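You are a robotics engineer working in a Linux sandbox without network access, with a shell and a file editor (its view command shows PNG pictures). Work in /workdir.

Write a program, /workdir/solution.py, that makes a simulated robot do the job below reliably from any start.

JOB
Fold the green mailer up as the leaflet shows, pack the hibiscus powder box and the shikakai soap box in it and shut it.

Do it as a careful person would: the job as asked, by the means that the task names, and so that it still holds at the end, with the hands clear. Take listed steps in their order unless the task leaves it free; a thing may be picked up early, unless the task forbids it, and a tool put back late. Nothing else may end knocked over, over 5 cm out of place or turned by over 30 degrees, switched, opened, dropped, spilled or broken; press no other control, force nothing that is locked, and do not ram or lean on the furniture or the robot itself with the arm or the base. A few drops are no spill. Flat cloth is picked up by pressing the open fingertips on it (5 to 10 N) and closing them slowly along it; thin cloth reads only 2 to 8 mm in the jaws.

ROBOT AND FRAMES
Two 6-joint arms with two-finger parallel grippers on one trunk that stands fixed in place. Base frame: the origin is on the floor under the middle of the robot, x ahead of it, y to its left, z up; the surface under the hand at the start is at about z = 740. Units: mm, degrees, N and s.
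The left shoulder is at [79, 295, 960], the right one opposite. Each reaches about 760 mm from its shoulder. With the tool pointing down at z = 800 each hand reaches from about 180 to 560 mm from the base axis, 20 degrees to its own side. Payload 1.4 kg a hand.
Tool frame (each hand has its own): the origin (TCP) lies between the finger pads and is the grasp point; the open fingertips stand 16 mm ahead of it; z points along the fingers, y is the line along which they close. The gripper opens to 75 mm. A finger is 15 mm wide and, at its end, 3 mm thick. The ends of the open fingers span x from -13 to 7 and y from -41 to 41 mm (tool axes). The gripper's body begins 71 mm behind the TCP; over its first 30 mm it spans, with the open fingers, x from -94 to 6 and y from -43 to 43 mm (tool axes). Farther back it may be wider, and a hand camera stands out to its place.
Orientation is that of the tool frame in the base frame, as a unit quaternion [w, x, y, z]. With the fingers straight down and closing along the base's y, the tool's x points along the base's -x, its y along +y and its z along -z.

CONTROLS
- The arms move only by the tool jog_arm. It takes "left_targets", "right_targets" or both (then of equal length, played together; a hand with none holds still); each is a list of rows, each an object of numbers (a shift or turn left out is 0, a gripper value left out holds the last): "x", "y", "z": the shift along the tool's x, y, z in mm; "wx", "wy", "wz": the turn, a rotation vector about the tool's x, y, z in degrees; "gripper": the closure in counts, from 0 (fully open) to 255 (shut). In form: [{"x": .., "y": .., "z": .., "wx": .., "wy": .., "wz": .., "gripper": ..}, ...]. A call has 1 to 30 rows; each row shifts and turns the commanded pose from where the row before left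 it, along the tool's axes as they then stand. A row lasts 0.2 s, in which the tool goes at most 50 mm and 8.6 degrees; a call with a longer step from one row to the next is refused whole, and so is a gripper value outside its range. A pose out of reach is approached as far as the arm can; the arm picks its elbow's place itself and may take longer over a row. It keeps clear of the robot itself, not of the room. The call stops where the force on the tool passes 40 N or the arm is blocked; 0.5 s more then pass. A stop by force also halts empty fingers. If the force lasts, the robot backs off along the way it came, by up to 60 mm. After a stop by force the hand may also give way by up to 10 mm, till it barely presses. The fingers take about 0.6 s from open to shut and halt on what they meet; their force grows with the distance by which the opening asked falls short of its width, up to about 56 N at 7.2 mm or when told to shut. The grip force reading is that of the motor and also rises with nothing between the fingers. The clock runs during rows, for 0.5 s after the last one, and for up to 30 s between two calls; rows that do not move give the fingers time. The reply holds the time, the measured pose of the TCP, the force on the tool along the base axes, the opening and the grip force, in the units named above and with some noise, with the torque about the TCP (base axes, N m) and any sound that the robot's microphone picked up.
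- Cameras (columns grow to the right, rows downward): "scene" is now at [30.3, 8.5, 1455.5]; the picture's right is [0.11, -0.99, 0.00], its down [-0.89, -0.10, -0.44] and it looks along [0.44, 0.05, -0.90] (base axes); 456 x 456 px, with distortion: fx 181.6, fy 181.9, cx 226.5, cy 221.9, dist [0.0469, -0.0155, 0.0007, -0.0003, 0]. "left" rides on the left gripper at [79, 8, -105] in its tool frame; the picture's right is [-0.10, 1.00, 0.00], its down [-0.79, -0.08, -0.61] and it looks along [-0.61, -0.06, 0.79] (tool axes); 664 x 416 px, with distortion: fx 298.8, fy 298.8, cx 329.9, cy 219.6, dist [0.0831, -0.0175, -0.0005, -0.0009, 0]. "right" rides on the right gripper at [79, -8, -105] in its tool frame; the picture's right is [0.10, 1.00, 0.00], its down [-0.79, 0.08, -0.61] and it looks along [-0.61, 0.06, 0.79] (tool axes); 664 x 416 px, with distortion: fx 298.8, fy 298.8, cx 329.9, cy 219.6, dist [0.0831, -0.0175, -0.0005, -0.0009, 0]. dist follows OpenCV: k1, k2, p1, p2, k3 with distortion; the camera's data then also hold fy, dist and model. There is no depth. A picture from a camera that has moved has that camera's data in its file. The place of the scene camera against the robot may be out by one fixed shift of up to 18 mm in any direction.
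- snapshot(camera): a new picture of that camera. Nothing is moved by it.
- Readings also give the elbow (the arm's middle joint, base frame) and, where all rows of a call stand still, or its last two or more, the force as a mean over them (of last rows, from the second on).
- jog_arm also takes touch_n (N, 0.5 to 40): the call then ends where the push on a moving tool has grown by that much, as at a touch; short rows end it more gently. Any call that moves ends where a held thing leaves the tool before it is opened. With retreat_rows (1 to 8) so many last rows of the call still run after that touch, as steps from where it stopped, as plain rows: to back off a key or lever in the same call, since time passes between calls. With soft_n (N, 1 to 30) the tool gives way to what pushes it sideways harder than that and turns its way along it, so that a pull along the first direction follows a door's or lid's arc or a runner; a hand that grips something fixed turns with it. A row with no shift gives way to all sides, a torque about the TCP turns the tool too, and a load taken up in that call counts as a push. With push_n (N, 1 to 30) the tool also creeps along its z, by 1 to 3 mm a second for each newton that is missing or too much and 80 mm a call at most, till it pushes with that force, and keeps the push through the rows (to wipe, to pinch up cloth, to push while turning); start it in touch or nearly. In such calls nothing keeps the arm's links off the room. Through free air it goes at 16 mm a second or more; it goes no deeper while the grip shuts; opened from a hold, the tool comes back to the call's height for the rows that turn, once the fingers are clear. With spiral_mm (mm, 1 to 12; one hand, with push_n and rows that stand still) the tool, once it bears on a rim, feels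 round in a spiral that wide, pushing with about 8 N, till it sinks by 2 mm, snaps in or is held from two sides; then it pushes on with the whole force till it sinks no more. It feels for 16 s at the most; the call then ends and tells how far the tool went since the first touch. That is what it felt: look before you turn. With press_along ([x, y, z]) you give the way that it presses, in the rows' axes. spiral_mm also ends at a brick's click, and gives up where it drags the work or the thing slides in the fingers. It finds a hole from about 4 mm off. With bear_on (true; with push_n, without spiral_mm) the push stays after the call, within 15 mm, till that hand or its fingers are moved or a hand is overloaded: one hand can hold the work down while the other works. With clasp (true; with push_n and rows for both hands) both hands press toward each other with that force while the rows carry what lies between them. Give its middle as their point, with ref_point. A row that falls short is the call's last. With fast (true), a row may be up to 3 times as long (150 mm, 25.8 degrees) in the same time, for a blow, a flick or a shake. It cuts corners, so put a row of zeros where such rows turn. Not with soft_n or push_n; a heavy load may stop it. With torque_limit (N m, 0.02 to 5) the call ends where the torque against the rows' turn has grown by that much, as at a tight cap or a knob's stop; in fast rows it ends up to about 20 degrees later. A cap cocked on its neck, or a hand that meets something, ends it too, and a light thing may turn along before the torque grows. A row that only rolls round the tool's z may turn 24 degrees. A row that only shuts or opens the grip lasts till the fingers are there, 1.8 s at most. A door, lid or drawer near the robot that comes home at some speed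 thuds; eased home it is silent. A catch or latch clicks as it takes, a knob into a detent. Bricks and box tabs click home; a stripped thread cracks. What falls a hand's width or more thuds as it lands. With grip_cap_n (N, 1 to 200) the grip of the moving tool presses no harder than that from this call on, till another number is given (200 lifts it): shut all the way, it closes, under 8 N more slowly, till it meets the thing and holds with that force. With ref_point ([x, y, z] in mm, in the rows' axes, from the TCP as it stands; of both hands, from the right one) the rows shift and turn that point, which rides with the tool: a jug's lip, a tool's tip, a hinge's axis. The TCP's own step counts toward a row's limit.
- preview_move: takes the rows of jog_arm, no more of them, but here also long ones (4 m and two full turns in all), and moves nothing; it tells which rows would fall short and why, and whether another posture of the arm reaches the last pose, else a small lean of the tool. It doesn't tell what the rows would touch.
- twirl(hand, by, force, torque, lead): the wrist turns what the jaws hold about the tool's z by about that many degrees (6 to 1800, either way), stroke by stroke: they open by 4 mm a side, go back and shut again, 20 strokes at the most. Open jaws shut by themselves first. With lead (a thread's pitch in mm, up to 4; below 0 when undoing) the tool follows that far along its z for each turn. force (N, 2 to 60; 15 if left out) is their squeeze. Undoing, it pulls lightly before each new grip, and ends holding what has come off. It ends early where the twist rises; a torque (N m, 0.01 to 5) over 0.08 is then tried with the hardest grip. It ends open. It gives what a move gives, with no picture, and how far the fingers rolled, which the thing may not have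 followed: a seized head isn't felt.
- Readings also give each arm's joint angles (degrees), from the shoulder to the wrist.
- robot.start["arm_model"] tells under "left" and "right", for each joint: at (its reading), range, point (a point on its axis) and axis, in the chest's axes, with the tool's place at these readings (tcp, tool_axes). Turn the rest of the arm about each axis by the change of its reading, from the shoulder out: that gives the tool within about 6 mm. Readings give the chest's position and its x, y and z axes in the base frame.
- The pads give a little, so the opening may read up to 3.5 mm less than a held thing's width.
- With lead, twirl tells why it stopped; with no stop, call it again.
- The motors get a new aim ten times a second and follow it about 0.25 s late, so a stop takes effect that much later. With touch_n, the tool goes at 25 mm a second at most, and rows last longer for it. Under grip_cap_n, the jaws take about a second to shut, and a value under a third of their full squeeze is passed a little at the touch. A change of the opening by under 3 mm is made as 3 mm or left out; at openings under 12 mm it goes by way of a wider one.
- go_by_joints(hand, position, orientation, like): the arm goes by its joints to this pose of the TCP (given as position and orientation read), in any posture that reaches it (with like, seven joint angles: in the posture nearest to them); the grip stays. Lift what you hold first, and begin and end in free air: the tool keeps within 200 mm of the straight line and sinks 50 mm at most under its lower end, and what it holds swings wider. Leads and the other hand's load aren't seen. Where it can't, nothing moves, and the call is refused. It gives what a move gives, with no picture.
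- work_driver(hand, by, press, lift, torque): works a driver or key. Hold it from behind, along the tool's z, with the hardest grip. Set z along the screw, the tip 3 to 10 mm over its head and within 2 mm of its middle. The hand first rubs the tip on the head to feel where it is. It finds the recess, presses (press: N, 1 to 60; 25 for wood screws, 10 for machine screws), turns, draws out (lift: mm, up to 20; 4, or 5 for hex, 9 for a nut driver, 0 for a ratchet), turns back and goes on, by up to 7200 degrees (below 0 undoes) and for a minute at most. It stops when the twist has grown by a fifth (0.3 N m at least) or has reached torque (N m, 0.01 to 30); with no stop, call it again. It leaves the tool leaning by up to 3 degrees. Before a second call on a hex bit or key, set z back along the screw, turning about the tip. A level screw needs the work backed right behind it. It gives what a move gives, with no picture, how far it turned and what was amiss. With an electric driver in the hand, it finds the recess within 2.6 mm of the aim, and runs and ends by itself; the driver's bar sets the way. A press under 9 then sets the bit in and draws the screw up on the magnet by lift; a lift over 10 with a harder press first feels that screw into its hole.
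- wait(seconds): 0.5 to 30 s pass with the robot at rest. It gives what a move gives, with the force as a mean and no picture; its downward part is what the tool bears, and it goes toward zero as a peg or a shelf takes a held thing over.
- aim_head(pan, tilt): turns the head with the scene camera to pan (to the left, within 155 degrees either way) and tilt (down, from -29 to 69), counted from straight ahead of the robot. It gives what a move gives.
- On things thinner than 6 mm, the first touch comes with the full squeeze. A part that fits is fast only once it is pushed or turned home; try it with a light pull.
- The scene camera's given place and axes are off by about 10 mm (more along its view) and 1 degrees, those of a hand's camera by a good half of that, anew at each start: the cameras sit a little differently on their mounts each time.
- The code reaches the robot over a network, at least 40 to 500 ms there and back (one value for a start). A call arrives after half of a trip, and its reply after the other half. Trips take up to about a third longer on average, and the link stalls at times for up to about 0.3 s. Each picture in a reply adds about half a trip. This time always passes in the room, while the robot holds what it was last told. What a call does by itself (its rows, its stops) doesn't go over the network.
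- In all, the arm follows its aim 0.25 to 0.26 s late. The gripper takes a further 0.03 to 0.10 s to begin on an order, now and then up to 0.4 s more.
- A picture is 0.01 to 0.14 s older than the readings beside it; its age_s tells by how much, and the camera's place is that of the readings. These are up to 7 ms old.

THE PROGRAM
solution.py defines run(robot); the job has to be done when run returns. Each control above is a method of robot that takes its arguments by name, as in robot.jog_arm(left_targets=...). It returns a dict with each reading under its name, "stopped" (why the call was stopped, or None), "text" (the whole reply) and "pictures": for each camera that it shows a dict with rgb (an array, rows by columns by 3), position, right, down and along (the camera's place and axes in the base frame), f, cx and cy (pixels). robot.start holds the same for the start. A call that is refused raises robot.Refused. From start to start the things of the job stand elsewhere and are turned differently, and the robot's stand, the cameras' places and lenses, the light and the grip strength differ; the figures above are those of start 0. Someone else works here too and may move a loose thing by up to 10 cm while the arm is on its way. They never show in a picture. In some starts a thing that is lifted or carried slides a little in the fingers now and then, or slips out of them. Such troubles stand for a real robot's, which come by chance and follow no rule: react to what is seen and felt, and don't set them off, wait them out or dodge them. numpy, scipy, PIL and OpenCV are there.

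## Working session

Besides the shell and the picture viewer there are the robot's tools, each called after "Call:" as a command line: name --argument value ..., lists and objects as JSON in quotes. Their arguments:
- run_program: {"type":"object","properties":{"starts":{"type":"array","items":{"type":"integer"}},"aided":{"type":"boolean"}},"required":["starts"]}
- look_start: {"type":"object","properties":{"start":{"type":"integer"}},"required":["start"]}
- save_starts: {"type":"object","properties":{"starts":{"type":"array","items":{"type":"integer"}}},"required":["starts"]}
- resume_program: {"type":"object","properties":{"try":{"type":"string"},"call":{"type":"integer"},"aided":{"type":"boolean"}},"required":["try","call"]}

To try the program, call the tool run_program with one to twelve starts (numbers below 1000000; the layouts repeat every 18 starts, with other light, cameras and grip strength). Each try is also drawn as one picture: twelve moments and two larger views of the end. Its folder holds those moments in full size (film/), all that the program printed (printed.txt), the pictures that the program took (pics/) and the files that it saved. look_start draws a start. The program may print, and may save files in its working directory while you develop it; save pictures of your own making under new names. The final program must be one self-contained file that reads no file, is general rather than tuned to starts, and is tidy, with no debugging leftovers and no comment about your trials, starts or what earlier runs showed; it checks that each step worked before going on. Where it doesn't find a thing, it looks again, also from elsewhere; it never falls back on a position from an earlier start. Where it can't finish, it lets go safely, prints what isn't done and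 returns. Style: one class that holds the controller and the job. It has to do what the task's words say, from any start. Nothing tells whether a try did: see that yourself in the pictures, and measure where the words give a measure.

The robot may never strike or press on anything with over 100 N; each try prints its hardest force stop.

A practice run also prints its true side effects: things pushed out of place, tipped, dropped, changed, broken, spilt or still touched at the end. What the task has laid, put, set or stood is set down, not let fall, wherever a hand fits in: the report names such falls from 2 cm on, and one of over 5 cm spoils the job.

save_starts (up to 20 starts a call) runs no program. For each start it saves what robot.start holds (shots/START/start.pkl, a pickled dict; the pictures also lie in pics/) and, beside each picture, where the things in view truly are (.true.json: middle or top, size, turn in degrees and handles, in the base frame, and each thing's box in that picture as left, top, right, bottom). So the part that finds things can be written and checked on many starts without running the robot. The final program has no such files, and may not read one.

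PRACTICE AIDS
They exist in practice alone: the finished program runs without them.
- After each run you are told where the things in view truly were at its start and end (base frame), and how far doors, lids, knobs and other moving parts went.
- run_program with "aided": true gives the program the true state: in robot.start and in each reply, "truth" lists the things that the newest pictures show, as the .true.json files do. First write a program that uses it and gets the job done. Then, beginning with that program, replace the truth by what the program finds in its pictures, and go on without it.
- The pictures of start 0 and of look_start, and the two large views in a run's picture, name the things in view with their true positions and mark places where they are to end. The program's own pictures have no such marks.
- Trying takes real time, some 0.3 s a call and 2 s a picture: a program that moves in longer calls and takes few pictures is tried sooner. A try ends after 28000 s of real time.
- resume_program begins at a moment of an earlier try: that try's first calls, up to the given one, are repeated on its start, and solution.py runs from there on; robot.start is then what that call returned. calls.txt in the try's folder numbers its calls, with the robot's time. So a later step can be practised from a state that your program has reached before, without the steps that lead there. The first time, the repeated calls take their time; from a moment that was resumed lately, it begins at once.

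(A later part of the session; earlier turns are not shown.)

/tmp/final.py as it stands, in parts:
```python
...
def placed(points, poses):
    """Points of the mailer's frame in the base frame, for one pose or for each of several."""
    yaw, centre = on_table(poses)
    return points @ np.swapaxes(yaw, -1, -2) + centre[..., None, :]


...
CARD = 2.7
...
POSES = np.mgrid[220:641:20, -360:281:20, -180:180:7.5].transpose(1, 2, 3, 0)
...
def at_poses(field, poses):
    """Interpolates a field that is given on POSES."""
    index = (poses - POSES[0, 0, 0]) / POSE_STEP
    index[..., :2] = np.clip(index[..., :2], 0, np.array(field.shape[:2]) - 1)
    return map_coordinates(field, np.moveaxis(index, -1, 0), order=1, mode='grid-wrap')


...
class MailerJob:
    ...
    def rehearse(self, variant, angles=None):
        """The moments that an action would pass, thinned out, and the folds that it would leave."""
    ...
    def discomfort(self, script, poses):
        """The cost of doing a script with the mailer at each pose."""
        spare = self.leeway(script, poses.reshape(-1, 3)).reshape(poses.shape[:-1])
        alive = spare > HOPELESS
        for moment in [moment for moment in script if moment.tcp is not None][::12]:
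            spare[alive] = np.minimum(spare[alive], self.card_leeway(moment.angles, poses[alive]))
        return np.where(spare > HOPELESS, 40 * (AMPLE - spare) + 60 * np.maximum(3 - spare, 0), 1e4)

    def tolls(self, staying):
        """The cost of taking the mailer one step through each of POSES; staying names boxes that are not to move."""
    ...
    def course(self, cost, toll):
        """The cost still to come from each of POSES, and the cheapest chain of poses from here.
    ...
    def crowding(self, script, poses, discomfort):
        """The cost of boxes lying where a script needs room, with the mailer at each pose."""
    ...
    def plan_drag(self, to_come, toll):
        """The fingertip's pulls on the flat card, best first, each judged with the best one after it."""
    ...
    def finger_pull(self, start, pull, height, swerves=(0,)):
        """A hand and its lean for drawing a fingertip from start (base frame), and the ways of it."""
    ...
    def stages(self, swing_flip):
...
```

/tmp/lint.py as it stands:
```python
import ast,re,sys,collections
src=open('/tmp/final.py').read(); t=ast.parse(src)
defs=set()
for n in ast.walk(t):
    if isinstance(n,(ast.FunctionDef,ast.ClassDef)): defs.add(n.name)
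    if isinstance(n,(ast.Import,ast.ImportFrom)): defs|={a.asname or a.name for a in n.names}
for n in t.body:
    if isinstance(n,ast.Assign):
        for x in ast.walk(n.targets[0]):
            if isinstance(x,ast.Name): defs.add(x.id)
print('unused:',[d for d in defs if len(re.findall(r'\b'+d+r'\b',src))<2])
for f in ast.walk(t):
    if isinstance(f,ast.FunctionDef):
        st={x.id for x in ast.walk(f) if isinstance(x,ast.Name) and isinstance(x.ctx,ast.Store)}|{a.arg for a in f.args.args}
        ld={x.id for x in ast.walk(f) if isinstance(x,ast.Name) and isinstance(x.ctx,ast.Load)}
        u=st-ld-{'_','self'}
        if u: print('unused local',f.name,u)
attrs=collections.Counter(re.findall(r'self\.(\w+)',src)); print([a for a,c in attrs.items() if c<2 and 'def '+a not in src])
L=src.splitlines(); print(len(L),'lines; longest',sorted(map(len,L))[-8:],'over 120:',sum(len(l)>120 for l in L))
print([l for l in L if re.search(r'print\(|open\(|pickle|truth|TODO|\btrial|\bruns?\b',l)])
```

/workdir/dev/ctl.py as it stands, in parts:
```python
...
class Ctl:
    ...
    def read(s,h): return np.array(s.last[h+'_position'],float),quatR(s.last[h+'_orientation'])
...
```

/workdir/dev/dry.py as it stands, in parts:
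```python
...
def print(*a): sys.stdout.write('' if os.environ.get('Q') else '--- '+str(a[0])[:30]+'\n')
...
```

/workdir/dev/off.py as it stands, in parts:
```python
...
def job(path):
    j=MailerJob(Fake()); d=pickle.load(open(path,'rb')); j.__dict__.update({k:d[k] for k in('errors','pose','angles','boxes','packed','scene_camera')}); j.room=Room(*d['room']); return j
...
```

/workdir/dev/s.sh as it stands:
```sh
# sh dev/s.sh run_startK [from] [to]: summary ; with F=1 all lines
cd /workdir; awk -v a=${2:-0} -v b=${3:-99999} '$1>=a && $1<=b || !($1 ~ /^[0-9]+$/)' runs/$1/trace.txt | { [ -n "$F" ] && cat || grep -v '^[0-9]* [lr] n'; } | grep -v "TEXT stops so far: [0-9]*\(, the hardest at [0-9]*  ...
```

```bash
cd /workdir; sed -n '345,386p' runs/113_start1033/calls.txt | awk '{printf "%s %s %s | ", $1,$2,substr($4,1,4)}'; echo; echo; sed -n '420,457p' runs/112_start1015/calls.txt | awk '{printf "%s %s %s | ", $1,$2,substr($4,1,4)}'; echo; echo; sed -n '172,209p' runs/112_start1014/calls.txt | awk '{printf "%s %s %s | ", $1,$2,substr($4,1,4)}'; echo; echo; sed -n '418,460p' runs/114_start1033/calls.txt | awk '{printf "%s %s %s | ", $1,$2,substr($4,1,4)}'; echo; W=250 F=1 sh dev/s.sh 114_start1033 418 458; for d in runs/1[01]?_start*; do [ -f $d/trace.txt ] && echo -n "$(basename $d | sed 's/_start/:/')=$(grep -c '> drag' $d/trace.txt) "; done
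```

```text
345 724.6 jog_ | 346 727.2 jog_ | 347 727.5 snap | 348 729.6 jog_ | 349 729.9 snap | 350 731.4 snap | 351 738.1 jog_ | 352 740.3 jog_ | 353 740.6 snap | 354 742.0 jog_ | 355 743.0 jog_ | 356 744.0 jog_ | 357 745.0 jog_ | 358 746.6 jog_ | 359 748.2 jog_ | 360 752.2 jog_ | 361 755.0 jog_ | 362 758.7 jog_ | 363 759.0 snap | 364 762.9 jog_ | 365 766.9 jog_ | 366 767.2 snap | 367 771.2 jog_ | 368 772.3 go_b | 369 774.8 jog_ | 370 775.1 snap | 371 777.5 jog_ | 372 777.8 snap | 373 781.2 jog_ | 374 781.5 snap | 375 783.1 jog_ | 376 784.1 jog_ | 377 785.1 jog_ | 378 790.1 jog_ | 379 791.4 jog_ | 380 795.0 jog_ | 381 798.0 jog_ | 382 799.1 go_b | 383 800.1 go_b | 384 801.1 go_b | 385 803.8 jog_ | 386 804.1 snap | 

420 764.4 jog_ | 421 765.2 jog_ | 422 766.8 jog_ | 423 769.2 jog_ | 424 772.1 jog_ | 425 775.8 jog_ | 426 775.9 snap | 427 777.0 jog_ | 428 777.8 jog_ | 429 778.6 jog_ | 430 780.0 jog_ | 431 781.4 jog_ | 432 784.0 jog_ | 433 786.7 jog_ | 434 789.2 jog_ | 435 789.3 snap | 436 792.1 jog_ | 437 794.3 jog_ | 438 794.4 snap | 439 796.7 jog_ | 440 798.8 jog_ | 441 798.9 snap | 442 801.5 jog_ | 443 801.6 snap | 444 805.0 jog_ | 445 805.1 snap | 446 806.4 jog_ | 447 807.2 jog_ | 448 808.1 jog_ | 449 813.3 jog_ | 450 814.4 jog_ | 451 817.8 jog_ | 452 820.9 jog_ | 453 821.7 go_b | 454 822.5 go_b | 455 823.3 go_b | 456 826.2 jog_ | 457 826.3 snap | 

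172 377.2 jog_ | 173 377.3 snap | 174 377.9 snap | 175 385.3 jog_ | 176 388.4 jog_ | 177 388.5 snap | 178 389.5 jog_ | 179 390.3 jog_ | 180 391.1 jog_ | 181 392.7 jog_ | 182 394.1 jog_ | 183 398.4 jog_ | 184 401.0 jog_ | 185 403.4 jog_ | 186 403.5 snap | 187 406.6 jog_ | 188 406.6 snap | 189 409.6 jog_ | 190 411.6 jog_ | 191 413.6 jog_ | 192 413.6 snap | 193 416.4 jog_ | 194 416.4 snap | 195 420.4 jog_ | 196 420.5 snap | 197 421.5 jog_ | 198 422.3 jog_ | 199 423.1 jog_ | 200 423.8 jog_ | 201 428.6 jog_ | 202 429.7 jog_ | 203 433.1 jog_ | 204 435.7 jog_ | 205 436.5 go_b | 206 437.3 go_b | 207 438.1 go_b | 208 440.7 jog_ | 209 440.8 snap | 

418 764.4 snap | 419 767.9 jog_ | 420 768.2 snap | 421 771.2 jog_ | 422 771.5 snap | 423 774.9 jog_ | 424 775.1 snap | 425 776.5 jog_ | 426 777.5 jog_ | 427 778.5 jog_ | 428 781.1 jog_ | 429 782.9 jog_ | 430 789.3 jog_ | 431 791.5 jog_ | 432 793.3 jog_ | 433 824.1 wait | 434 826.5 jog_ | 435 828.1 jog_ | 436 830.4 jog_ | 437 830.7 snap | 438 833.1 jog_ | 439 833.4 snap | 440 838.0 jog_ | 441 838.3 snap | 442 839.7 jog_ | 443 840.7 jog_ | 444 841.7 jog_ | 445 842.7 jog_ | 446 845.7 jog_ | 447 847.1 jog_ | 448 849.1 jog_ | 449 853.1 jog_ | 450 856.1 jog_ | 451 858.9 jog_ | 452 889.7 wait | 453 892.3 jog_ | 454 894.5 jog_ | 455 898.6 jog_ | 456 898.9 snap | 457 901.6 jog_ | 458 901.9 snap | 459 903.2 snap | 460 911.6 jog_ | 
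418 GLANCE 343,-66,2 mv-11.2,-0.6,0.8
418 PREP front wall is  343,-66,2 1 right leeway 8 156s
418 SAVE prepared t764 real489
419 r n9 fly 263,-191,993 e2 mv-11.2,-0.6,0.8   
421 r n10 fly 235,30,951 e3 mv-11.2,-0.6,0.8   
422 LOOK 0.88 4s 343,-67,3 mv-11.1,0.4,0.4 
422 > pry front
423 r n8 g22,-56,53 e0,2,0 F0,0,-1 op71.8/0 mv-11.1,0.4,0.4   
425 r n2 g22,-56,12 e0,1,1 F2,1,1 op71.8/0 mv-11.1,0.4,0.4   
426 r n1 g22,-56,12 e0,1,0 F-0,0,1 op71.8/0 mv-11.1,0.4,0.4   
427 r n1 g22,-56,12 e0,-0,0 F-0,-0,1 op71.8/0 mv-11.1,0.4,0.4   
428 r n9 g22,-56,3 e-0,-2,-1 F-2,1,20 op71.8/0 mv-11.1,0.4,0.4   
429 r n5 g22,-56,3 e-1,-5,-1 F1,-3,18 op60.3/10 mv-11.3,-2.6,0.4   
430 r n4 g22,-56,3 e-1,-5,-1 F0,-2,19 op60.2/10 mv-11.3,-2.6,0.4   
431 r n7 g22,-61,3 e-0,-1,-1 F-2,-3,18 op60.1/10 mv-11.3,-2.6,0.4 f=13  
432 r n5 g22,-61,3 e-0,1,-1 F-2,-2,17 op60.1/9 mv-11.3,-2.6,0.4 f=25  
434 TEXT right hand out of reach, approached as far as the arm can: row 1 (row 1: the arm can't take that pose from this posture; short by 0.0 mm and 5.0 degrees)
434 r n2 g22,-61,3 e-4,-5,5 F-1,-0,0 op74.5/0 mv-11.2,-1.6,0.4 f=10  
435 r n4 g22,-58,49 e3,-1,-5 F-0,-1,-1 op74.6/0 mv-11.2,-1.6,0.4   
436 r n7 fly 249,-31,888 e8 mv-11.2,-1.6,0.4   
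438 r n7 fly 363,-203,996 e23 mv-11.2,-1.6,0.4   
439 LOOK 0.85 3s 344,-68,3 mv-11.9,-0.2,0.3 f=9
439 > take_edge front
440 r n15 g22,-127,51 e7,1,3 F0,0,2 op30.0/0 mv-11.9,-0.2,0.3   
442 r n2 g22,-127,7 e1,2,1 F-1,-1,2 op30.0/0 mv-11.9,-0.2,0.3   
443 r n1 g22,-127,7 e2,-0,0 F-1,2,2 op30.0/0 mv-11.9,-0.2,0.3   
444 r n1 g22,-127,7 e1,1,0 F-0,-1,2 op30.0/0 mv-11.9,-0.2,0.3   
445 r n1 g22,-127,7 e1,-1,0 F-0,0,-1 op30.0/0 mv-11.9,-0.2,0.3   
446 r n11 g22,-99,4 e-2,-1,1 F1,-1,-0 op30.0/1 mv-11.5,9.8,0.3   
447 r n3 g22,-98,19 e-2,-1,-3 F2,-1,-2 op30.0/0 mv-11.4,10.8,0.3 lift6,3   
448 r n6 g22,-97,20 e1,2,7 F-1,1,2 op2.2/57 mv-10.4,10.8,1.3 lift3,2 f=23  
449 r n16 g22,-73,47 e3,1,5 F-3,-3,11 op2.4/57 mv-11.6,5.8,1.3 f=68  
450 r n11 g22,-41,47 e3,7,6 F-1,-1,11 op2.2/57 mv-11.6,5.8,1.3 f=109  
451 r n10 g22,-16,28 e-0,7,5 F-3,-4,12 op2.8/57 mv-12.8,2.9,3.3 f=142 feL=-9 feR=-9  
453 r n9 g22,-60,49 e8,3,7 F0,2,6 op2.2/57 mv-8.9,0.7,1.3 f=89 feL=-11 feR=-11  
454 r n6 g22,-65,116 e3,3,-6 F-0,1,-1 op30.2/0 mv-8.9,0.7,1.3 f=88  
455 l n16 fly 464,92,979 e3 mv-8.9,0.7,1.3   
457 r n8 fly 290,-101,1006 e20 mv-8.9,0.7,1.3   
458 LOOK 0.79 4s 346,-69,4 mv-10.8,1.4,-0.2 f=89 feR=-11 feL=-12
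458 SAVE the lid is not lifted t902 real558
103:120=11 103:124=3 103:216=4 103:248=5 103:249=13 103:251=3 103:256=2 103:262=1 103:269=2 103:271=3 103:277=20 103:278=11 106:262=0 107:251=2 107:300=7 107:301=4 107:302=3 107:303=14 107:304=11 107:305=2 107:306=4 107:307=2 107:308=2 107:309=2 107:310=10 108:307=0 109:307=0 110:307=2 110:308=5 110:309=12 110:311=23 110:312=13 110:313=4 110:314=6 110:315=4 110:316=1 110:317=7 110:318=6 110:319=6 111:308=5 111:318=6 111:320=4 111:321=16 111:322=15 111:323=2 111:324=5 111:325=4 111:326=5 111:327=6 111:328=2 111:329=20 114:1014=6 114:1015=25 114:1019=6 114:1025=2 114:1031=16 114:1033=30 
```

```bash
cd /workdir; cat > solution.py <<'E'
def run(robot):
    print(robot.start['text'][:1500])
E
```

```text
(no output)
```

Call:
resume_program --try "112_start1014" --call 201 --aided true

```text
start 1014: the program ran to its end; ended at 429 s after 0 calls; force stops 0; side effects: hair mailer lid is still touched; picture: runs/115_start1014/film.png
truly, at the start (base frame, mm): green mailer middle [432.0, -152.0, 741.0], turned 119.0 degrees; hibiscus powder box middle [472.0, 302.0, 749.0], turned 44.0 degrees; green mailer inside top [429.0, -154.0, 743.0], turned 119.0 degrees; shikakai soap box middle [348.0, 223.0, 749.0], turned -91.0 degrees; green mailer right back ear middle [301.0, -94.0, 741.0], turned to 0.0 degrees (shut 90.0, open 0.0); green mailer right outer wall middle [372.0, -43.0, 741.0], turned to -0.0 degrees (shut 90.0, open 0.0); green mailer right wall top middle [355.0, -12.0, 741.0], turned to 0.0 degrees (shut 90.0, open 0.0); green mailer back wall middle [355.0, -195.0, 741.0], turned to -0.0 degrees (shut 90.0, open 0.0); green mailer right inner wall middle [338.0, 18.0, 741.0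], turned to 0.0 degrees (shut 90.0, open 0.0); green mailer right lid wing middle [229.0, -145.0, 741.0], turned to 0.0 degrees (shut 90.0, open 0.0); green mailer lid middle [280.0, -237.0, 741.0], turned to -0.0 degrees (shut 90.0, open 0.0); green mailer right front ear middle [453.0, -10.0, 741.0], turned to -0.0 degrees (shut 90.0, open 0.0); green mailer front wall middle [509.0, -110.0, 741.0], turned to 0.0 degrees (shut 90.0, open 0.0); green mailer tuck flap middle [207.0, -277.0, 741.0], turned to -0.0 degrees (shut 90.0, open 0.0); green mailer left back ear middle [412.0, -295.0, 741.0], turned to 0.0 degrees (shut 90.0, open 0.0); green mailer left lid wing middle [331.0, -329.0, 741.0], turned to 0.0 degrees (shut 90.0, open 0.0)
truly, at the end (base frame, mm): green mailer middle [443.0, -248.0, 742.0], turned -22.0 degrees; hibiscus powder box middle [472.0, 302.0, 749.0], turned 44.0 degrees; green mailer inside top [445.0, -244.0, 743.0], turned -22.0 degrees; shikakai soap box middle [299.0, 321.0, 749.0], turned 60.0 degrees; green mailer left lid wing middle [409.0, -47.0, 742.0], turned to 0.2 degrees (shut 90.0, open 0.0); green mailer left back ear middle [368.0, -125.0, 742.0], turned to 0.3 degrees (shut 90.0, open 0.0); green mailer lid middle [507.0, -86.0, 741.0], turned to 0.0 degrees (shut 90.0, open 0.0); green mailer tuck flap middle [538.0, -9.0, 741.0], turned to 0.0 degrees (shut 90.0, open 0.0); green mailer back wall middle [476.0, -166.0, 742.0], turned to 0.0 degrees (shut 90.0, open 0.0); green mailer left outer wall middle [327.0, -202.0, 742.0], turned to 0.2 degrees (shut 90.0, open 0.0); green mailer left wall top middle [294.0, -189.0, 742.0], turned to 0.0 degrees (shut 90.0, open 0.0); green mailer left inner wall middle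 [263.0, -177.0, 742.0], turned to -0.0 degrees (shut 90.0, open 0.0); green mailer right lid wing middle [605.0, -124.0, 742.0], turned to 0.5 degrees (shut 90.0, open 0.0); green mailer left front ear middle [314.0, -264.0, 771.0], turned to -9.5 degrees (shut 90.0, open 0.0); green mailer right back ear middle [582.0, -210.0, 742.0], turned to 1.1 degrees (shut 90.0, open 0.0); green mailer front wall middle [422.0, -302.0, 773.0], turned to 87.1 degrees (shut 90.0, open 0.0)
truly, parts that move: green mailer right back ear turns from 90 (shut) to 0 (open) degrees: 0 at the start, -0.1 to 1.2 on the way, 1.1 at the end; green mailer right outer wall turns from 90 (shut) to 0 (open) degrees: -0 at the start, -0 to 0.2 on the way, 0.1 at the end; green mailer right wall top turns from 90 (shut) to 0 (open) degrees: 0 at the start, 0 to 0 on the way, 0 at the end; green mailer back wall turns from 90 (shut) to 0 (open) degrees: -0 at the start, -0.1 to 3.1 on the way, 0 at the end; green mailer right inner wall turns from 90 (shut) to 0 (open) degrees: 0 at the start, 0 to 0 on the way, -0 at the end; green mailer right lid wing turns from 90 (shut) to 0 (open) degrees: 0 at the start, 0 to 0.5 on the way, 0.5 at the end; green mailer lid turns from 90 (shut) to 0 (open) degrees: -0 at the start, -0 to -0 on the way, 0 at the end; green mailer right front ear turns from 90 (shut) to 0 (open) degrees: -0 at the start, -22 to 0.1 on the way, -9.5 at the end
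time: 428.6
left_position: [239.6, 286.5, 1037.4]
left_orientation: [0.141, 0.043, 0.989, -0.003]
left_wrist_force: [0.2, 0.2, 1.0]
left_torque: [0.06, -0.01, 0.03]
left_opening: 0.0
left_gripper_force: 31.3
left_joint angles: [4.7, -23.3, 0.0, 109.0, 78.1, 90.3, -0.4]
left_elbow: [-24.0, 307.1, 1202.9]
right_position: [396.4, -31.6, 759.2]
right_orientation: [0.231, -0.521, 0.809, 0.147]
right_wrist_force: [1.2, -1.1, 19.6]
right_torque: [0.1, 0.23, 0.04]
right_opening: 62.8
right_gripper_force: 0.1
right_joint angles: [35.2, 36.7, 0.0, 113.6, 1.6, 74.7, -26.5]
right_elbow: [205.0, -197.8, 1172.0]
right joints allow a turn about the tool's z of: [150.0, -90.0]
chest position: [-0.2, -0.1, 960.0]
chest axes: [[1.0, 0.0, 0.0002], [0.0, 1.0, 0.0], [-0.0002, 0.0, 1.0]]
head pan, tilt: [0.1, 60.1]
```

Call:
resume_program --try "112_start1014" --call 200 --aided true

```text
start 1014: the program ran to its end; ended at 424 s after 0 calls; force stops 0; side effects: none; picture: runs/116_start1014/film.png
truly, at the start (base frame, mm): green mailer middle [432.0, -152.0, 741.0], turned 119.0 degrees; hibiscus powder box middle [472.0, 302.0, 749.0], turned 44.0 degrees; green mailer inside top [429.0, -154.0, 743.0], turned 119.0 degrees; shikakai soap box middle [348.0, 223.0, 749.0], turned -91.0 degrees; green mailer right back ear middle [301.0, -94.0, 741.0], turned to 0.0 degrees (shut 90.0, open 0.0); green mailer right outer wall middle [372.0, -43.0, 741.0], turned to -0.0 degrees (shut 90.0, open 0.0); green mailer right wall top middle [355.0, -12.0, 741.0], turned to 0.0 degrees (shut 90.0, open 0.0); green mailer back wall middle [355.0, -195.0, 741.0], turned to -0.0 degrees (shut 90.0, open 0.0); green mailer right inner wall middle [338.0, 18.0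, 741.0], turned to 0.0 degrees (shut 90.0, open 0.0); green mailer right lid wing middle [229.0, -145.0, 741.0], turned to 0.0 degrees (shut 90.0, open 0.0); green mailer lid middle [280.0, -237.0, 741.0], turned to -0.0 degrees (shut 90.0, open 0.0); green mailer right front ear middle [453.0, -10.0, 741.0], turned to -0.0 degrees (shut 90.0, open 0.0); green mailer front wall middle [509.0, -110.0, 741.0], turned to 0.0 degrees (shut 90.0, open 0.0); green mailer tuck flap middle [207.0, -277.0, 741.0], turned to -0.0 degrees (shut 90.0, open 0.0); green mailer left back ear middle [412.0, -295.0, 741.0], turned to 0.0 degrees (shut 90.0, open 0.0); green mailer left lid wing middle [331.0, -329.0, 741.0], turned to 0.0 degrees (shut 90.0, open 0.0)
truly, at the end (base frame, mm): green mailer middle [443.0, -248.0, 742.0], turned -22.0 degrees; hibiscus powder box middle [472.0, 302.0, 749.0], turned 44.0 degrees; green mailer inside top [445.0, -244.0, 743.0], turned -22.0 degrees; shikakai soap box middle [299.0, 321.0, 749.0], turned 60.0 degrees; green mailer left lid wing middle [409.0, -47.0, 742.0], turned to 0.2 degrees (shut 90.0, open 0.0); green mailer left back ear middle [368.0, -125.0, 742.0], turned to 0.3 degrees (shut 90.0, open 0.0); green mailer lid middle [507.0, -86.0, 742.0], turned to -0.0 degrees (shut 90.0, open 0.0); green mailer tuck flap middle [538.0, -9.0, 742.0], turned to 0.0 degrees (shut 90.0, open 0.0); green mailer back wall middle [476.0, -166.0, 742.0], turned to 0.0 degrees (shut 90.0, open 0.0); green mailer left outer wall middle [327.0, -202.0, 742.0], turned to 0.2 degrees (shut 90.0, open 0.0); green mailer left wall top middle [294.0, -189.0, 742.0], turned to 0.0 degrees (shut 90.0, open 0.0); green mailer left inner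 wall middle [263.0, -177.0, 742.0], turned to -0.0 degrees (shut 90.0, open 0.0); green mailer right lid wing middle [605.0, -124.0, 742.0], turned to 0.5 degrees (shut 90.0, open 0.0); green mailer left front ear middle [314.0, -264.0, 771.0], turned to -9.5 degrees (shut 90.0, open 0.0); green mailer right back ear middle [582.0, -210.0, 742.0], turned to 1.1 degrees (shut 90.0, open 0.0); green mailer front wall middle [422.0, -302.0, 773.0], turned to 87.1 degrees (shut 90.0, open 0.0)
truly, parts that move: green mailer right back ear turns from 90 (shut) to 0 (open) degrees: 0 at the start, -0.1 to 1.2 on the way, 1.1 at the end; green mailer right outer wall turns from 90 (shut) to 0 (open) degrees: -0 at the start, -0 to 0.2 on the way, 0.1 at the end; green mailer right wall top turns from 90 (shut) to 0 (open) degrees: 0 at the start, 0 to 0 on the way, 0 at the end; green mailer back wall turns from 90 (shut) to 0 (open) degrees: -0 at the start, -0.1 to 3.1 on the way, 0 at the end; green mailer right inner wall turns from 90 (shut) to 0 (open) degrees: 0 at the start, 0 to 0 on the way, -0 at the end; green mailer right lid wing turns from 90 (shut) to 0 (open) degrees: 0 at the start, 0 to 0.5 on the way, 0.5 at the end; green mailer lid turns from 90 (shut) to 0 (open) degrees: -0 at the start, -0 to -0 on the way, -0 at the end; green mailer right front ear turns from 90 (shut) to 0 (open) degrees: -0 at the start, -22 to 0.1 on the way, -9.5 at the end
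time: 423.8
left_position: [239.7, 286.5, 1037.5]
left_orientation: [0.141, 0.043, 0.989, -0.003]
left_wrist_force: [0.2, 0.2, 1.1]
left_torque: [0.06, -0.01, 0.03]
left_opening: 0.0
left_gripper_force: 31.3
left_joint angles: [4.7, -23.3, 0.0, 109.0, 78.1, 90.3, -0.4]
left_elbow: [-24.0, 307.1, 1202.9]
right_position: [402.0, -29.8, 771.7]
right_orientation: [0.242, -0.523, 0.804, 0.142]
right_wrist_force: [1.0, -0.2, 0.3]
right_torque: [0.0, 0.04, -0.01]
right_opening: 63.2
right_gripper_force: 0.1
right_joint angles: [35.2, 35.0, 0.0, 113.2, 2.4, 75.2, -27.0]
right_elbow: [200.0, -200.8, 1176.0]
right joints allow a turn about the tool's z of: [150.0, -90.0]
chest position: [-0.0, -0.1, 960.0]
chest axes: [[1.0, 0.0, 0.0], [0.0, 1.0, 0.0], [0.0, 0.0, 1.0]]
head pan, tilt: [0.1, 60.1]
```

```bash
cd /workdir; cp dev/final_113.py solution.py; ls runs | tail -3
```

```text
114_start1033
115_start1014
116_start1014
```

```bash
cd /workdir; cat > solution.py <<'E'
def run(robot):
    print({k: v for k, v in robot.start.items() if k.startswith('right') or k in ('stopped', 'time')})
E
grep -h "> pry" -A12 runs/114_start1014/trace.txt | grep -v TEXT | head -42 | cut -c1-120
```

```text
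126 > pry front
127 r n14 g22,-56,53 e-2,-0,1 F-2,-0,0 op72.4/0 mv3.1,1.8,0.5   
129 r n2 g22,-56,12 e-3,0,3 F-6,2,1 op72.4/0 mv3.1,1.8,0.5   
130 r n1 g22,-56,12 e3,-1,-1 F-3,1,0 op72.4/0 mv3.1,1.8,0.5   
131 r n1 g22,-56,12 e-5,2,-4 F-8,2,1 op72.4/0 mv3.1,1.8,0.5   
132 r n1 g22,-56,12 e5,-2,5 F-4,0,1 op72.4/0 mv3.1,1.8,0.5   
133 r n14 g22,-56,3 e3,-2,-3 F-4,0,18 op72.0/0 mv3.1,1.8,0.5   
134 r n5 g22,-56,3 e4,-3,-3 F3,-1,17 op58.8/6 mv3.4,0.4,0.5   
135 r n4 g22,-56,3 e4,-3,-3 F2,-2,16 op58.8/6 mv3.4,0.4,0.5   
136 r n7 g22,-62,3 e3,2,-2 F2,-1,15 op58.8/6 mv3.4,0.4,0.5 front=13  
137 r n5 g22,-62,3 e3,4,-2 F-5,-0,16 op58.4/11 mv3.4,0.4,0.5 front=25  
139 r n2 g22,-62,3 e3,-3,1 F0,-2,16 op74.4/0 mv3.4,0.4,0.5 front=8  
140 r n5 g22,-59,49 e0,-3,-6 F-3,-0,-1 op75.2/0 mv3.4,0.4,0.5   
--
185 > pry wingR
186 r n18 g82,186,53 e-0,0,2 F-1,2,0 op62.8/0 mv0.1,4.6,-0.0   
188 r n2 g82,186,12 e-1,-1,2 F1,-0,1 op62.8/0 mv0.1,4.6,-0.0   
189 r n1 g82,186,12 e-0,1,1 F-0,1,-0 op62.8/0 mv0.1,4.6,-0.0   
190 r n1 g82,186,12 e0,0,-0 F1,-3,2 op62.8/0 mv0.1,4.6,-0.0   
191 r n21 g82,186,3 e4,-5,-3 F0,-1,20 op62.4/0 mv0.1,4.6,-0.0   
192 r n5 g82,186,3 e8,-6,-4 F4,-1,19 op52.4/16 mv1.4,5.2,-1.0   
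193 r n4 g82,186,3 e8,-6,-4 F3,-1,21 op52.0/11 mv1.4,5.2,-1.0   
194 r n7 g86,186,3 e4,-5,-2 F2,-1,18 op51.6/10 mv1.4,5.2,-1.0 wR=14  
195 r n4 g86,186,3 e2,-4,-2 F1,-1,18 op51.2/8 mv1.4,5.2,-1.0 wR=25  
196 r n2 g86,186,3 e1,-4,-2 F2,-3,17 op51.2/8 mv1.4,5.2,-1.0 wR=30  
198 r n2 g86,186,3 e10,-3,4 F2,-2,21 op74.0/0 mv1.4,5.2,-1.0 wR=13  
199 r n5 g81,186,48 e5,3,-4 F0,-0,-1 op75.2/0 mv1.4,5.2,-1.0   
--
395 > pry innerR
396 r n11 g163,0,53 e1,0,-2 F0,2,-0 op71.2/0 mv-2.5,3.2,0.6   
397 r n2 g163,0,12 e0,1,4 F-0,1,1 op71.2/0 mv-2.5,3.2,0.6   
398 r n1 g163,0,12 e1,1,1 F-0,-1,1 op71.2/0 mv-2.5,3.2,0.6   
399 r n1 g163,0,12 e-0,-1,-1 F0,1,0 op71.2/0 mv-2.5,3.2,0.6   
400 r n1 g163,0,12 e0,-1,-1 F-0,-1,0 op71.2/0 mv-2.5,3.2,0.6   
401 r n20 g163,0,3 e2,-4,-4 F-0,-0,20 op70.8/0 mv-2.5,3.2,0.6   
402 r n5 g163,0,3 e2,-5,-4 F0,0,19 op59.2/8 mv-2.5,3.2,0.6   
403 r n4 g163,0,3 e2,-5,-4 F1,0,20 op59.2/8 mv-2.5,3.2,0.6   
404 r n8 g168,0,3 e-2,-4,-3 F1,-3,18 op58.8/7 mv-2.5,3.2,0.6 iR=13  
405 r n4 g168,0,3 e-3,-3,-2 F0,-1,19 op56.4/11 mv-2.5,3.2,0.6 iR=23  
406 r n3 g168,0,3 e-3,-3,-2 F0,-2,18 op56.4/10 mv-2.5,3.2,0.6 iR=30  
408 r n2 g168,0,3 e3,-2,1 F-0,0,19 op74.0/0 mv-2.5,3.2,0.6 tR=-2 iR=8  
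--
```

Call:
resume_program --try "112_start1014" --call 202 --aided true

```text
start 1014: the program ran to its end; ended at 430 s after 0 calls; force stops 1, the hardest at 40 N; side effects: hair mailer left dust is still touched; picture: runs/117_start1014/film.png
truly, at the start (base frame, mm): green mailer middle [432.0, -152.0, 741.0], turned 119.0 degrees; hibiscus powder box middle [472.0, 302.0, 749.0], turned 44.0 degrees; green mailer inside top [429.0, -154.0, 743.0], turned 119.0 degrees; shikakai soap box middle [348.0, 223.0, 749.0], turned -91.0 degrees; green mailer right back ear middle [301.0, -94.0, 741.0], turned to 0.0 degrees (shut 90.0, open 0.0); green mailer right outer wall middle [372.0, -43.0, 741.0], turned to -0.0 degrees (shut 90.0, open 0.0); green mailer right wall top middle [355.0, -12.0, 741.0], turned to 0.0 degrees (shut 90.0, open 0.0); green mailer back wall middle [355.0, -195.0, 741.0], turned to -0.0 degrees (shut 90.0, open 0.0); green mailer right inner wall middle [338.0, 18.0, 741.0], turned to 0.0 degrees (shut 90.0, open 0.0); green mailer right lid wing middle [229.0, -145.0, 741.0], turned to 0.0 degrees (shut 90.0, open 0.0); green mailer lid middle [280.0, -237.0, 741.0], turned to -0.0 degrees (shut 90.0, open 0.0); green mailer right front ear middle [453.0, -10.0, 741.0], turned to -0.0 degrees (shut 90.0, open 0.0); green mailer front wall middle [509.0, -110.0, 741.0], turned to 0.0 degrees (shut 90.0, open 0.0); green mailer tuck flap middle [207.0, -277.0, 741.0], turned to -0.0 degrees (shut 90.0, open 0.0); green mailer left back ear middle [412.0, -295.0, 741.0], turned to 0.0 degrees (shut 90.0, open 0.0); green mailer left lid wing middle [331.0, -329.0, 741.0], turned to 0.0 degrees (shut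 90.0, open 0.0)
truly, at the end (base frame, mm): green mailer middle [443.0, -246.0, 742.0], turned -22.0 degrees; hibiscus powder box middle [472.0, 302.0, 749.0], turned 44.0 degrees; green mailer inside top [445.0, -242.0, 743.0], turned -22.0 degrees; shikakai soap box middle [299.0, 321.0, 749.0], turned 60.0 degrees; green mailer left lid wing middle [413.0, -44.0, 742.0], turned to 0.9 degrees (shut 90.0, open 0.0); green mailer left back ear middle [370.0, -122.0, 742.0], turned to 0.2 degrees (shut 90.0, open 0.0); green mailer lid middle [510.0, -84.0, 742.0], turned to 0.1 degrees (shut 90.0, open 0.0); green mailer tuck flap middle [542.0, -8.0, 742.0], turned to 0.4 degrees (shut 90.0, open 0.0); green mailer back wall middle [477.0, -164.0, 742.0], turned to -0.1 degrees (shut 90.0, open 0.0); green mailer left outer wall middle [328.0, -198.0, 742.0], turned to 0.0 degrees (shut 90.0, open 0.0); green mailer left wall top middle [296.0, -185.0, 742.0], turned to 0.0 degrees (shut 90.0, open 0.0); green mailer left inner wall middle [264.0, -172.0, 742.0], turned to -0.0 degrees (shut 90.0, open 0.0); green mailer right lid wing middle [607.0, -124.0, 742.0], turned to 0.5 degrees (shut 90.0, open 0.0); green mailer left front ear middle [314.0, -259.0, 771.0], turned to -9.5 degrees (shut 90.0, open 0.0); green mailer front wall middle [421.0, -299.0, 773.0], turned to 87.0 degrees (shut 90.0, open 0.0); green mailer right outer wall middle [559.0, -293.0, 742.0], turned to 0.0 degrees (shut 90.0, open 0.0)
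truly, parts that move: green mailer right back ear turns from 90 (shut) to 0 (open) degrees: 0 at the start, 0 to 0 on the way, 0 at the end; green mailer right outer wall turns from 90 (shut) to 0 (open) degrees: -0 at the start, -0 to 0.1 on the way, 0 at the end; green mailer right wall top turns from 90 (shut) to 0 (open) degrees: 0 at the start, 0 to 0 on the way, 0 at the end; green mailer back wall turns from 90 (shut) to 0 (open) degrees: -0 at the start, -0.1 to -0 on the way, -0.1 at the end; green mailer right inner wall turns from 90 (shut) to 0 (open) degrees: 0 at the start, 0 to 0 on the way, 0 at the end; green mailer right lid wing turns from 90 (shut) to 0 (open) degrees: 0 at the start, 0 to 0.5 on the way, 0.5 at the end; green mailer lid turns from 90 (shut) to 0 (open) degrees: -0 at the start, -0 to 0.1 on the way, 0.1 at the end; green mailer right front ear turns from 90 (shut) to 0 (open) degrees: -0 at the start, -0 to -0 on the way, -0 at the end
{'stopped': 'stopped in row 3 (right hand): the force on the tool passed its limit at 40 N (the readings are from after the stop); the commanded pose is now the measured one', 'time': 429.7, 'right_position': [407.4, -25.1, 767.8], 'right_orientation': [0.252, -0.521, 0.801, 0.153], 'right_wrist_force': [0.6, 1.1, -0.2], 'right_mean force': [-4.66, -0.67, 22.53], 'right_torque': [0.05, -0.02, -0.03], 'right_opening': 53.2, 'right_gripper_force': 0.0, 'right_joint angles': [34.9, 36.3, 0.0, 112.6, 0.4, 74.0, -26.8], 'right_elbow': [204.9, -199.0, 1173.0], "right joints allow a turn about the tool's z of": [150.0, -90.0]}
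```

```bash
cd /workdir; cp dev/final_113.py solution.py; sed -n 1,140p src/a_geometry.py | grep -n "LIMITS\|STIFFNESS\|def " 
```

```text
26:def unit(v):
31:def norm(v):
35:def cos_sin(degrees):
39:def wrap(degrees):
43:def spin(axis, degrees):
51:def turned(rotation, v):
56:def from_vector(degrees):
60:def to_vector(rotation):
64:def nearest_rotation(matrix):
69:def pointing(z, x):
76:def on_table(pose):
82:def placed(points, poses):
88:def cuboid_gap(points, cuboids):
101:LIMITS = np.array([[-148, 173], [-88, 118], [2, 175], [-88, 88], [2, 178], [-118, 118]], float)
102:STIFFNESS = np.array([80, 80, 80, 10, 10, 10.0])          # of the joints, N m per radian
132:def forward(hand, q):
```

```bash
cd /workdir; cat dev/pl.py; grep -n "pickle.dump" -B3 -A3 dev/devwrap.py | cut -c1-220 | head -30; for r in 114_start1015 114_start1031 110_start311 111_start329 103_start277; do echo $r; grep -E "GLANCE|> put|recover|PREP front" runs/$r/trace.txt | awk '$1<460{printf "%s; ", ($2=="GLANCE"? $3 : $3)}' | cut -c1-700; echo; done
```

```text
"""planning only, on a saved state: python3 dev/pl.py state [first stage substring]"""
exec(open('/workdir/dev/off.py').read())
def fm(v): return ','.join('%.0f'%a for a in v)
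class Dry(MailerJob):
    def view(s,c): return None
    def spot_boxes(s,v): pass
    def look(s,*h): pass
    def glance(s): s.pose=s.end+s.random.normal(0,1,3)*[8,8,3]
    def locate_box(s,n): pass
    def mailer_moved(s): return False
    def rest(s,*h):
        if s.script is not None: MailerJob.rest(s,*h)
    def take_front(s,*a):
        if s.script is not None: MailerJob.take_front(s,*a)
    def let_go(s,*a):
        if s.script is not None: MailerJob.let_go(s,*a)
    def check_card(s,h): pass
    def rows_to(s,*a): return []
    def carry(s,path):
        ok=MailerJob.carry(s,path); say('carry',fm(s.pose) if ok else 'no'); s.pose=s.pose+ok*s.random.normal(0,1,3)*[4,4,1]; return ok
    def plan_drag(s,*a):
        for g,p,s.end in MailerJob.plan_drag(s,*a): yield g,p,s.end
    def pull(s,*a): say('pull')
    def transfer(s,name,grip,deliver): s.boxes[name]=deliver.args[2]+s.random.normal(0,1,3)*[4,4,2]; say('put',name[:4],grip[0][0],fm(deliver.args[2]))
    def park(s,n,*a):
        MailerJob.park(s,n,*a)
        if n in s.stuck: say('STUCK',n[:4],'%.0f'%intrusion(a[0],n,s.boxes[n]))
def say(*a): print(*a,end='; ',flush=True)
j=job(sys.argv[1]); j.__class__=Dry; t=time.time(); S=j.stages(min((1,-1),key=j.swing_cost) if j.angles['back']<30 else 1)
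while len(sys.argv)>2 and sys.argv[2] not in S[0].title: S.pop(0)
j.foresee(S)
for st in S:
    j.later_zones.pop(st.title,None); j.failed_at=[]
    for k in range(4):
        try:
            v=j.prepare(st); sc,ang=j.rehearse(v); say('\n ',st.title[4:18],fm(j.pose),'lee %.0f'%j.leeway(sc,j.pose[None])[0],'in %.0f'%max([intrusion(j.zone(sc,j.pose),n,p) for n,p in j.boxes.items()],default=-99))
            if v.box:
                for _ in range(3):
                    if j.box_grips(v.box,[v.worker],[PACKING_LEAN]): break
                    j.park(v.box,NOWHERE,[v.worker])
                else: raise Setback('no grip')
                del j.boxes[v.box]; j.packed.add(v.box)
            j.angles=ang; break
        except Setback as e: say('SETBACK',e); j.failed_at.append(j.pose)
    else: break
    if 'shikakai' in st.title: break
print('%.0fs'%(time.time()-t))
43-                s.log(o,s.off(),' '.join(f'{sh(n)}={a}' for n,a in s.mirrored(ch).items()),'CLICK'*('heard: click' in r['text']),r['stopped'] or '')
44-    def view(s,camera):
45-        v=MailerJob.view(s,camera); os.makedirs('v',exist_ok=True)
46:        pickle.dump(dict(cam=camera,pic=s.last_pic[1],read={k:a for k,a in s.reading.items() if k!='pictures'},x=s.errors,scene=s.scene_camera,pose=s.pose,angles=s.angles,tpose=s.tpose,tang=dict(s.tang),tbox=dict(s.tb
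47-    def read_folds(s,views,pose):
48-        f=MailerJob.read_folds(s,views,pose); s.share=max(f.share,s.share); return f
49-    def look(s,*hands):
--
54-        MailerJob.locate_box(s,name); s.log('BOX',name[:4],fm(s.boxes[name]),'true',fm(s.tbox.get(name,[])))
55-    def save(s,name):
56-        d={k:v for k,v in s.__dict__.items() if k not in('robot','reading','last_pic')}; d['room']=tuple(s.room) if s.room else None; d['goal']={}
57:        pickle.dump(d,open(f'state_{s.calls}.pkl','wb')); s.log('SAVE',name,'t%.0f real%.0f'%(s.reading['time'],time.time()-s.t0))
58-    def load_state(s,run,call):
59-        s.__dict__.update(pickle.load(open(f'/workdir/runs/{run}/state_{call}.pkl','rb'))); s.moving=FOLDS; s.room=Room(*s.room); s.t0=time.time(); s.clicked=s.__dict__.pop('locked',s.clicked)
60-    def prepare(s,stage):
114_start1015
put; recover; put; 274,-46,-127; 295,10,-112; put; 403,-93,-86; 323,-114,-54; 325,-51,-41; 336,-58,-40; 319,-56,-36; 330,-59,-34; 344,-59,-32; 339,-59,-31; 346,-71,-31; 342,-63,-28; 340,-58,-27; 342,-28,-17; 358,-27,-14; 355,-24,-12; 358,-32,-12; 354,-29,-10; recover; 366,-28,-7; 350,-27,-2; 360,-38,-2; 355,-37,-0; 371,-40,4; 365,-43,5; 368,-52,8; front; 

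114_start1031
put; put; 321,-180,124; 359,-150,115; 387,-136,106; put; 404,-61,93; 412,-146,73; 398,-108,61; 385,-88,57; 382,-60,53; 347,-64,41; 329,-66,36; 339,-82,29; 333,-74,27; 340,-81,24; 333,-72,21; 340,-80,18; 338,-67,16; front; put; 

110_start311
put; put; 314,-178,122; 350,-170,111; 374,-154,104; 353,-179,94; 391,-170,82; 377,-154,76; 364,-196,64; 359,-191,63; 353,-185,61; 373,-173,57; 365,-174,55; 370,-152,49; 360,-160,46; 364,-149,44; 378,-137,38; 347,-122,26; 362,-92,23; 348,-74,16; recover; 346,-64,14; 342,-66,13; 339,-72,11; 339,-62,11; front; put; put; 

111_start329
put; put; 315,-174,125; 352,-147,116; put; 414,-47,99; 419,-92,87; 419,-98,86; 429,-97,83; 421,-98,81; 406,-78,77; 399,-71,75; 408,-67,73; 402,-43,66; 385,-31,62; 390,-71,51; 358,-75,41; 340,-62,35; 361,-94,22; 348,-75,16; recover; 361,-47,15; 361,-35,15; 364,-19,14; front; put; put; 

103_start277
put; put; 271,-42,-126; 332,27,-96; 297,-9,-89; 340,-56,-74; 312,-90,-64; 332,-73,-56; 311,-53,-48; 333,-62,-44; put; 317,-35,-36; 334,-63,-31; 342,-60,-29; 345,-31,-19; 371,-42,-12; 352,-52,-8; 343,-56,-6; 355,-59,-4; recover; 367,-39,2; 360,-36,4; 355,-34,6; 369,-35,9; front; put; 
```

```bash
cd /workdir; cat > /tmp/st.py <<'E'
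exec(open('/workdir/dev/off.py').read())
def fm(v): return ','.join('%.0f'%a for a in v)
j=job('runs/114_start1033/state_418.pkl'); j.pose=np.array([321,-78,-31.]); print(j.boxes)
S=j.stages(1); st=S[0]
scripts=[j.rehearse(v)[0] for v in st.variants]
t=time.time(); fields=[j.discomfort(s,POSES) for s in scripts]; print(time.time()-t)
pickle.dump(fields,open('/tmp/fields.pkl','wb'))
for stuck in (set(),{'shikakai soap box'}):
    j.stuck=stuck; toll=j.tolls(stuck)
    there=[f+j.crowding(s,POSES,f) for s,f in zip(scripts,fields)]
    to_come,path=j.course(np.min(there,0),toll); print([fm(p) for p in path], at_poses(to_come,path[:1]))
    for grab,pull,end in islice(j.plan_drag(to_come,toll),25):
        plan=j.finger_pull(placed(np.r_[grab,0][None],j.pose)[0,:2],pull,CARD/2)
        print(fm(grab),'|',fm(pull),'->',fm(end),'togo %.0f'%at_poses(to_come,end[None])[0],plan and plan[0])
E
python3 /tmp/st.py
```

```text
{'hibiscus powder box': array([ 618.2, -145.6,   39.8]), 'shikakai soap box': array([574.6, 190.7,  41.9])}
2.199211835861206
['321,-78,-31', '320,-80,-22', '320,-80,-15', '320,-80,-8', '320,-80,0', '340,-80,8'] [37.6]
0,30 | -0,-20 -> 321,-96,-30 togo 38 right
116,-88 | 0,20 -> 320,-60,-31 togo 38 right
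116,-88 | 8,18 -> 325,-63,-30 togo 38 right
0,257 | 8,18 -> 329,-62,-31 togo 39 left
116,-88 | -0,-20 -> 322,-96,-31 togo 39 right
0,257 | 0,20 -> 327,-63,-30 togo 39 left
0,30 | 8,18 -> 328,-61,-31 togo 39 left
0,30 | 0,20 -> 321,-60,-32 togo 39 left
116,-88 | 8,-18 -> 326,-95,-30 togo 39 right
194,0 | 14,14 -> 329,-73,-28 togo 39 right
0,30 | 14,14 -> 334,-65,-31 togo 39 left
0,30 | -0,-45 -> 322,-119,-29 togo 38 right
194,0 | 8,18 -> 324,-69,-29 togo 39 right
0,257 | 14,14 -> 331,-64,-32 togo 40 left
116,-88 | 14,14 -> 329,-67,-29 togo 39 right
116,-88 | 20,0 -> 332,-81,-28 togo 39 right
116,-88 | 18,8 -> 331,-74,-28 togo 39 right
0,257 | -8,18 -> 323,-66,-29 togo 40 left
116,88 | -0,-20 -> 320,-89,-34 togo 40 right
105,186 | 8,18 -> 332,-69,-29 togo 40 left
116,-88 | 14,-14 -> 330,-92,-29 togo 40 right
0,30 | 8,-18 -> 328,-95,-30 togo 40 right
105,186 | 0,20 -> 326,-69,-28 togo 40 left
116,-88 | 18,-8 -> 332,-87,-29 togo 40 right
194,0 | -0,-20 -> 324,-91,-33 togo 40 right
['321,-78,-31', '320,-80,-22', '320,-80,-15', '320,-80,-8', '320,-80,0', '340,-80,8'] [37.6]
0,30 | -0,-20 -> 321,-96,-30 togo 38 right
116,-88 | 0,20 -> 320,-60,-31 togo 38 right
0,257 | 8,18 -> 329,-62,-31 togo 39 left
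116,-88 | -0,-20 -> 322,-96,-31 togo 39 right
0,30 | 8,18 -> 328,-61,-31 togo 39 left
116,-88 | 8,-18 -> 326,-95,-30 togo 39 right
0,30 | 14,14 -> 334,-65,-31 togo 39 left
0,30 | -0,-45 -> 322,-119,-29 togo 38 right
0,257 | 14,14 -> 331,-64,-32 togo 40 left
116,-88 | 8,18 -> 325,-63,-30 togo 40 right
116,-88 | 20,0 -> 332,-81,-28 togo 39 right
116,88 | -0,-20 -> 320,-89,-34 togo 40 right
116,-88 | 14,-14 -> 330,-92,-29 togo 40 right
0,30 | 8,-18 -> 328,-95,-30 togo 40 right
116,-88 | 18,-8 -> 332,-87,-29 togo 40 right
194,0 | -0,-20 -> 324,-91,-33 togo 40 right
0,30 | 0,20 -> 321,-60,-32 togo 41 left
0,257 | 14,-14 -> 323,-84,-34 togo 41 left
105,186 | 8,-18 -> 323,-85,-34 togo 41 left
0,257 | 0,20 -> 327,-63,-30 togo 40 left
0,257 | 18,8 -> 331,-67,-33 togo 41 left
105,186 | -8,18 -> 320,-71,-28 togo 40 left
0,257 | 18,-8 -> 327,-78,-34 togo 41 left
116,88 | 8,-18 -> 327,-89,-33 togo 41 right
0,257 | 20,0 -> 330,-72,-33 togo 41 left
```

```bash
cd /workdir && cmp solution.py dev/final_113.py && echo same_final && cmp solution.py runs/113_start1026/solution.py && echo same_run; wc -l solution.py; ls runs | tail -8; cat src/[a-g]_*.py > /tmp/final.py; python3 /tmp/lint.py
```

```text
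same_final
same_run
2558 solution.py
114_start1015
114_start1019
114_start1025
114_start1031
114_start1033
115_start1014
116_start1014
117_start1014
unused: ['__init__', 'run']
[]
2558 lines; longest [119, 119, 119, 119, 119, 119, 120, 120] over 120: 0
['    """Marks what an arm hides: its parts are the hulls of runs of its balls."""', "            print(f'Not finished ({trouble}):', '; '.join(stage.title for stage in left))", 'def run(robot):']
```

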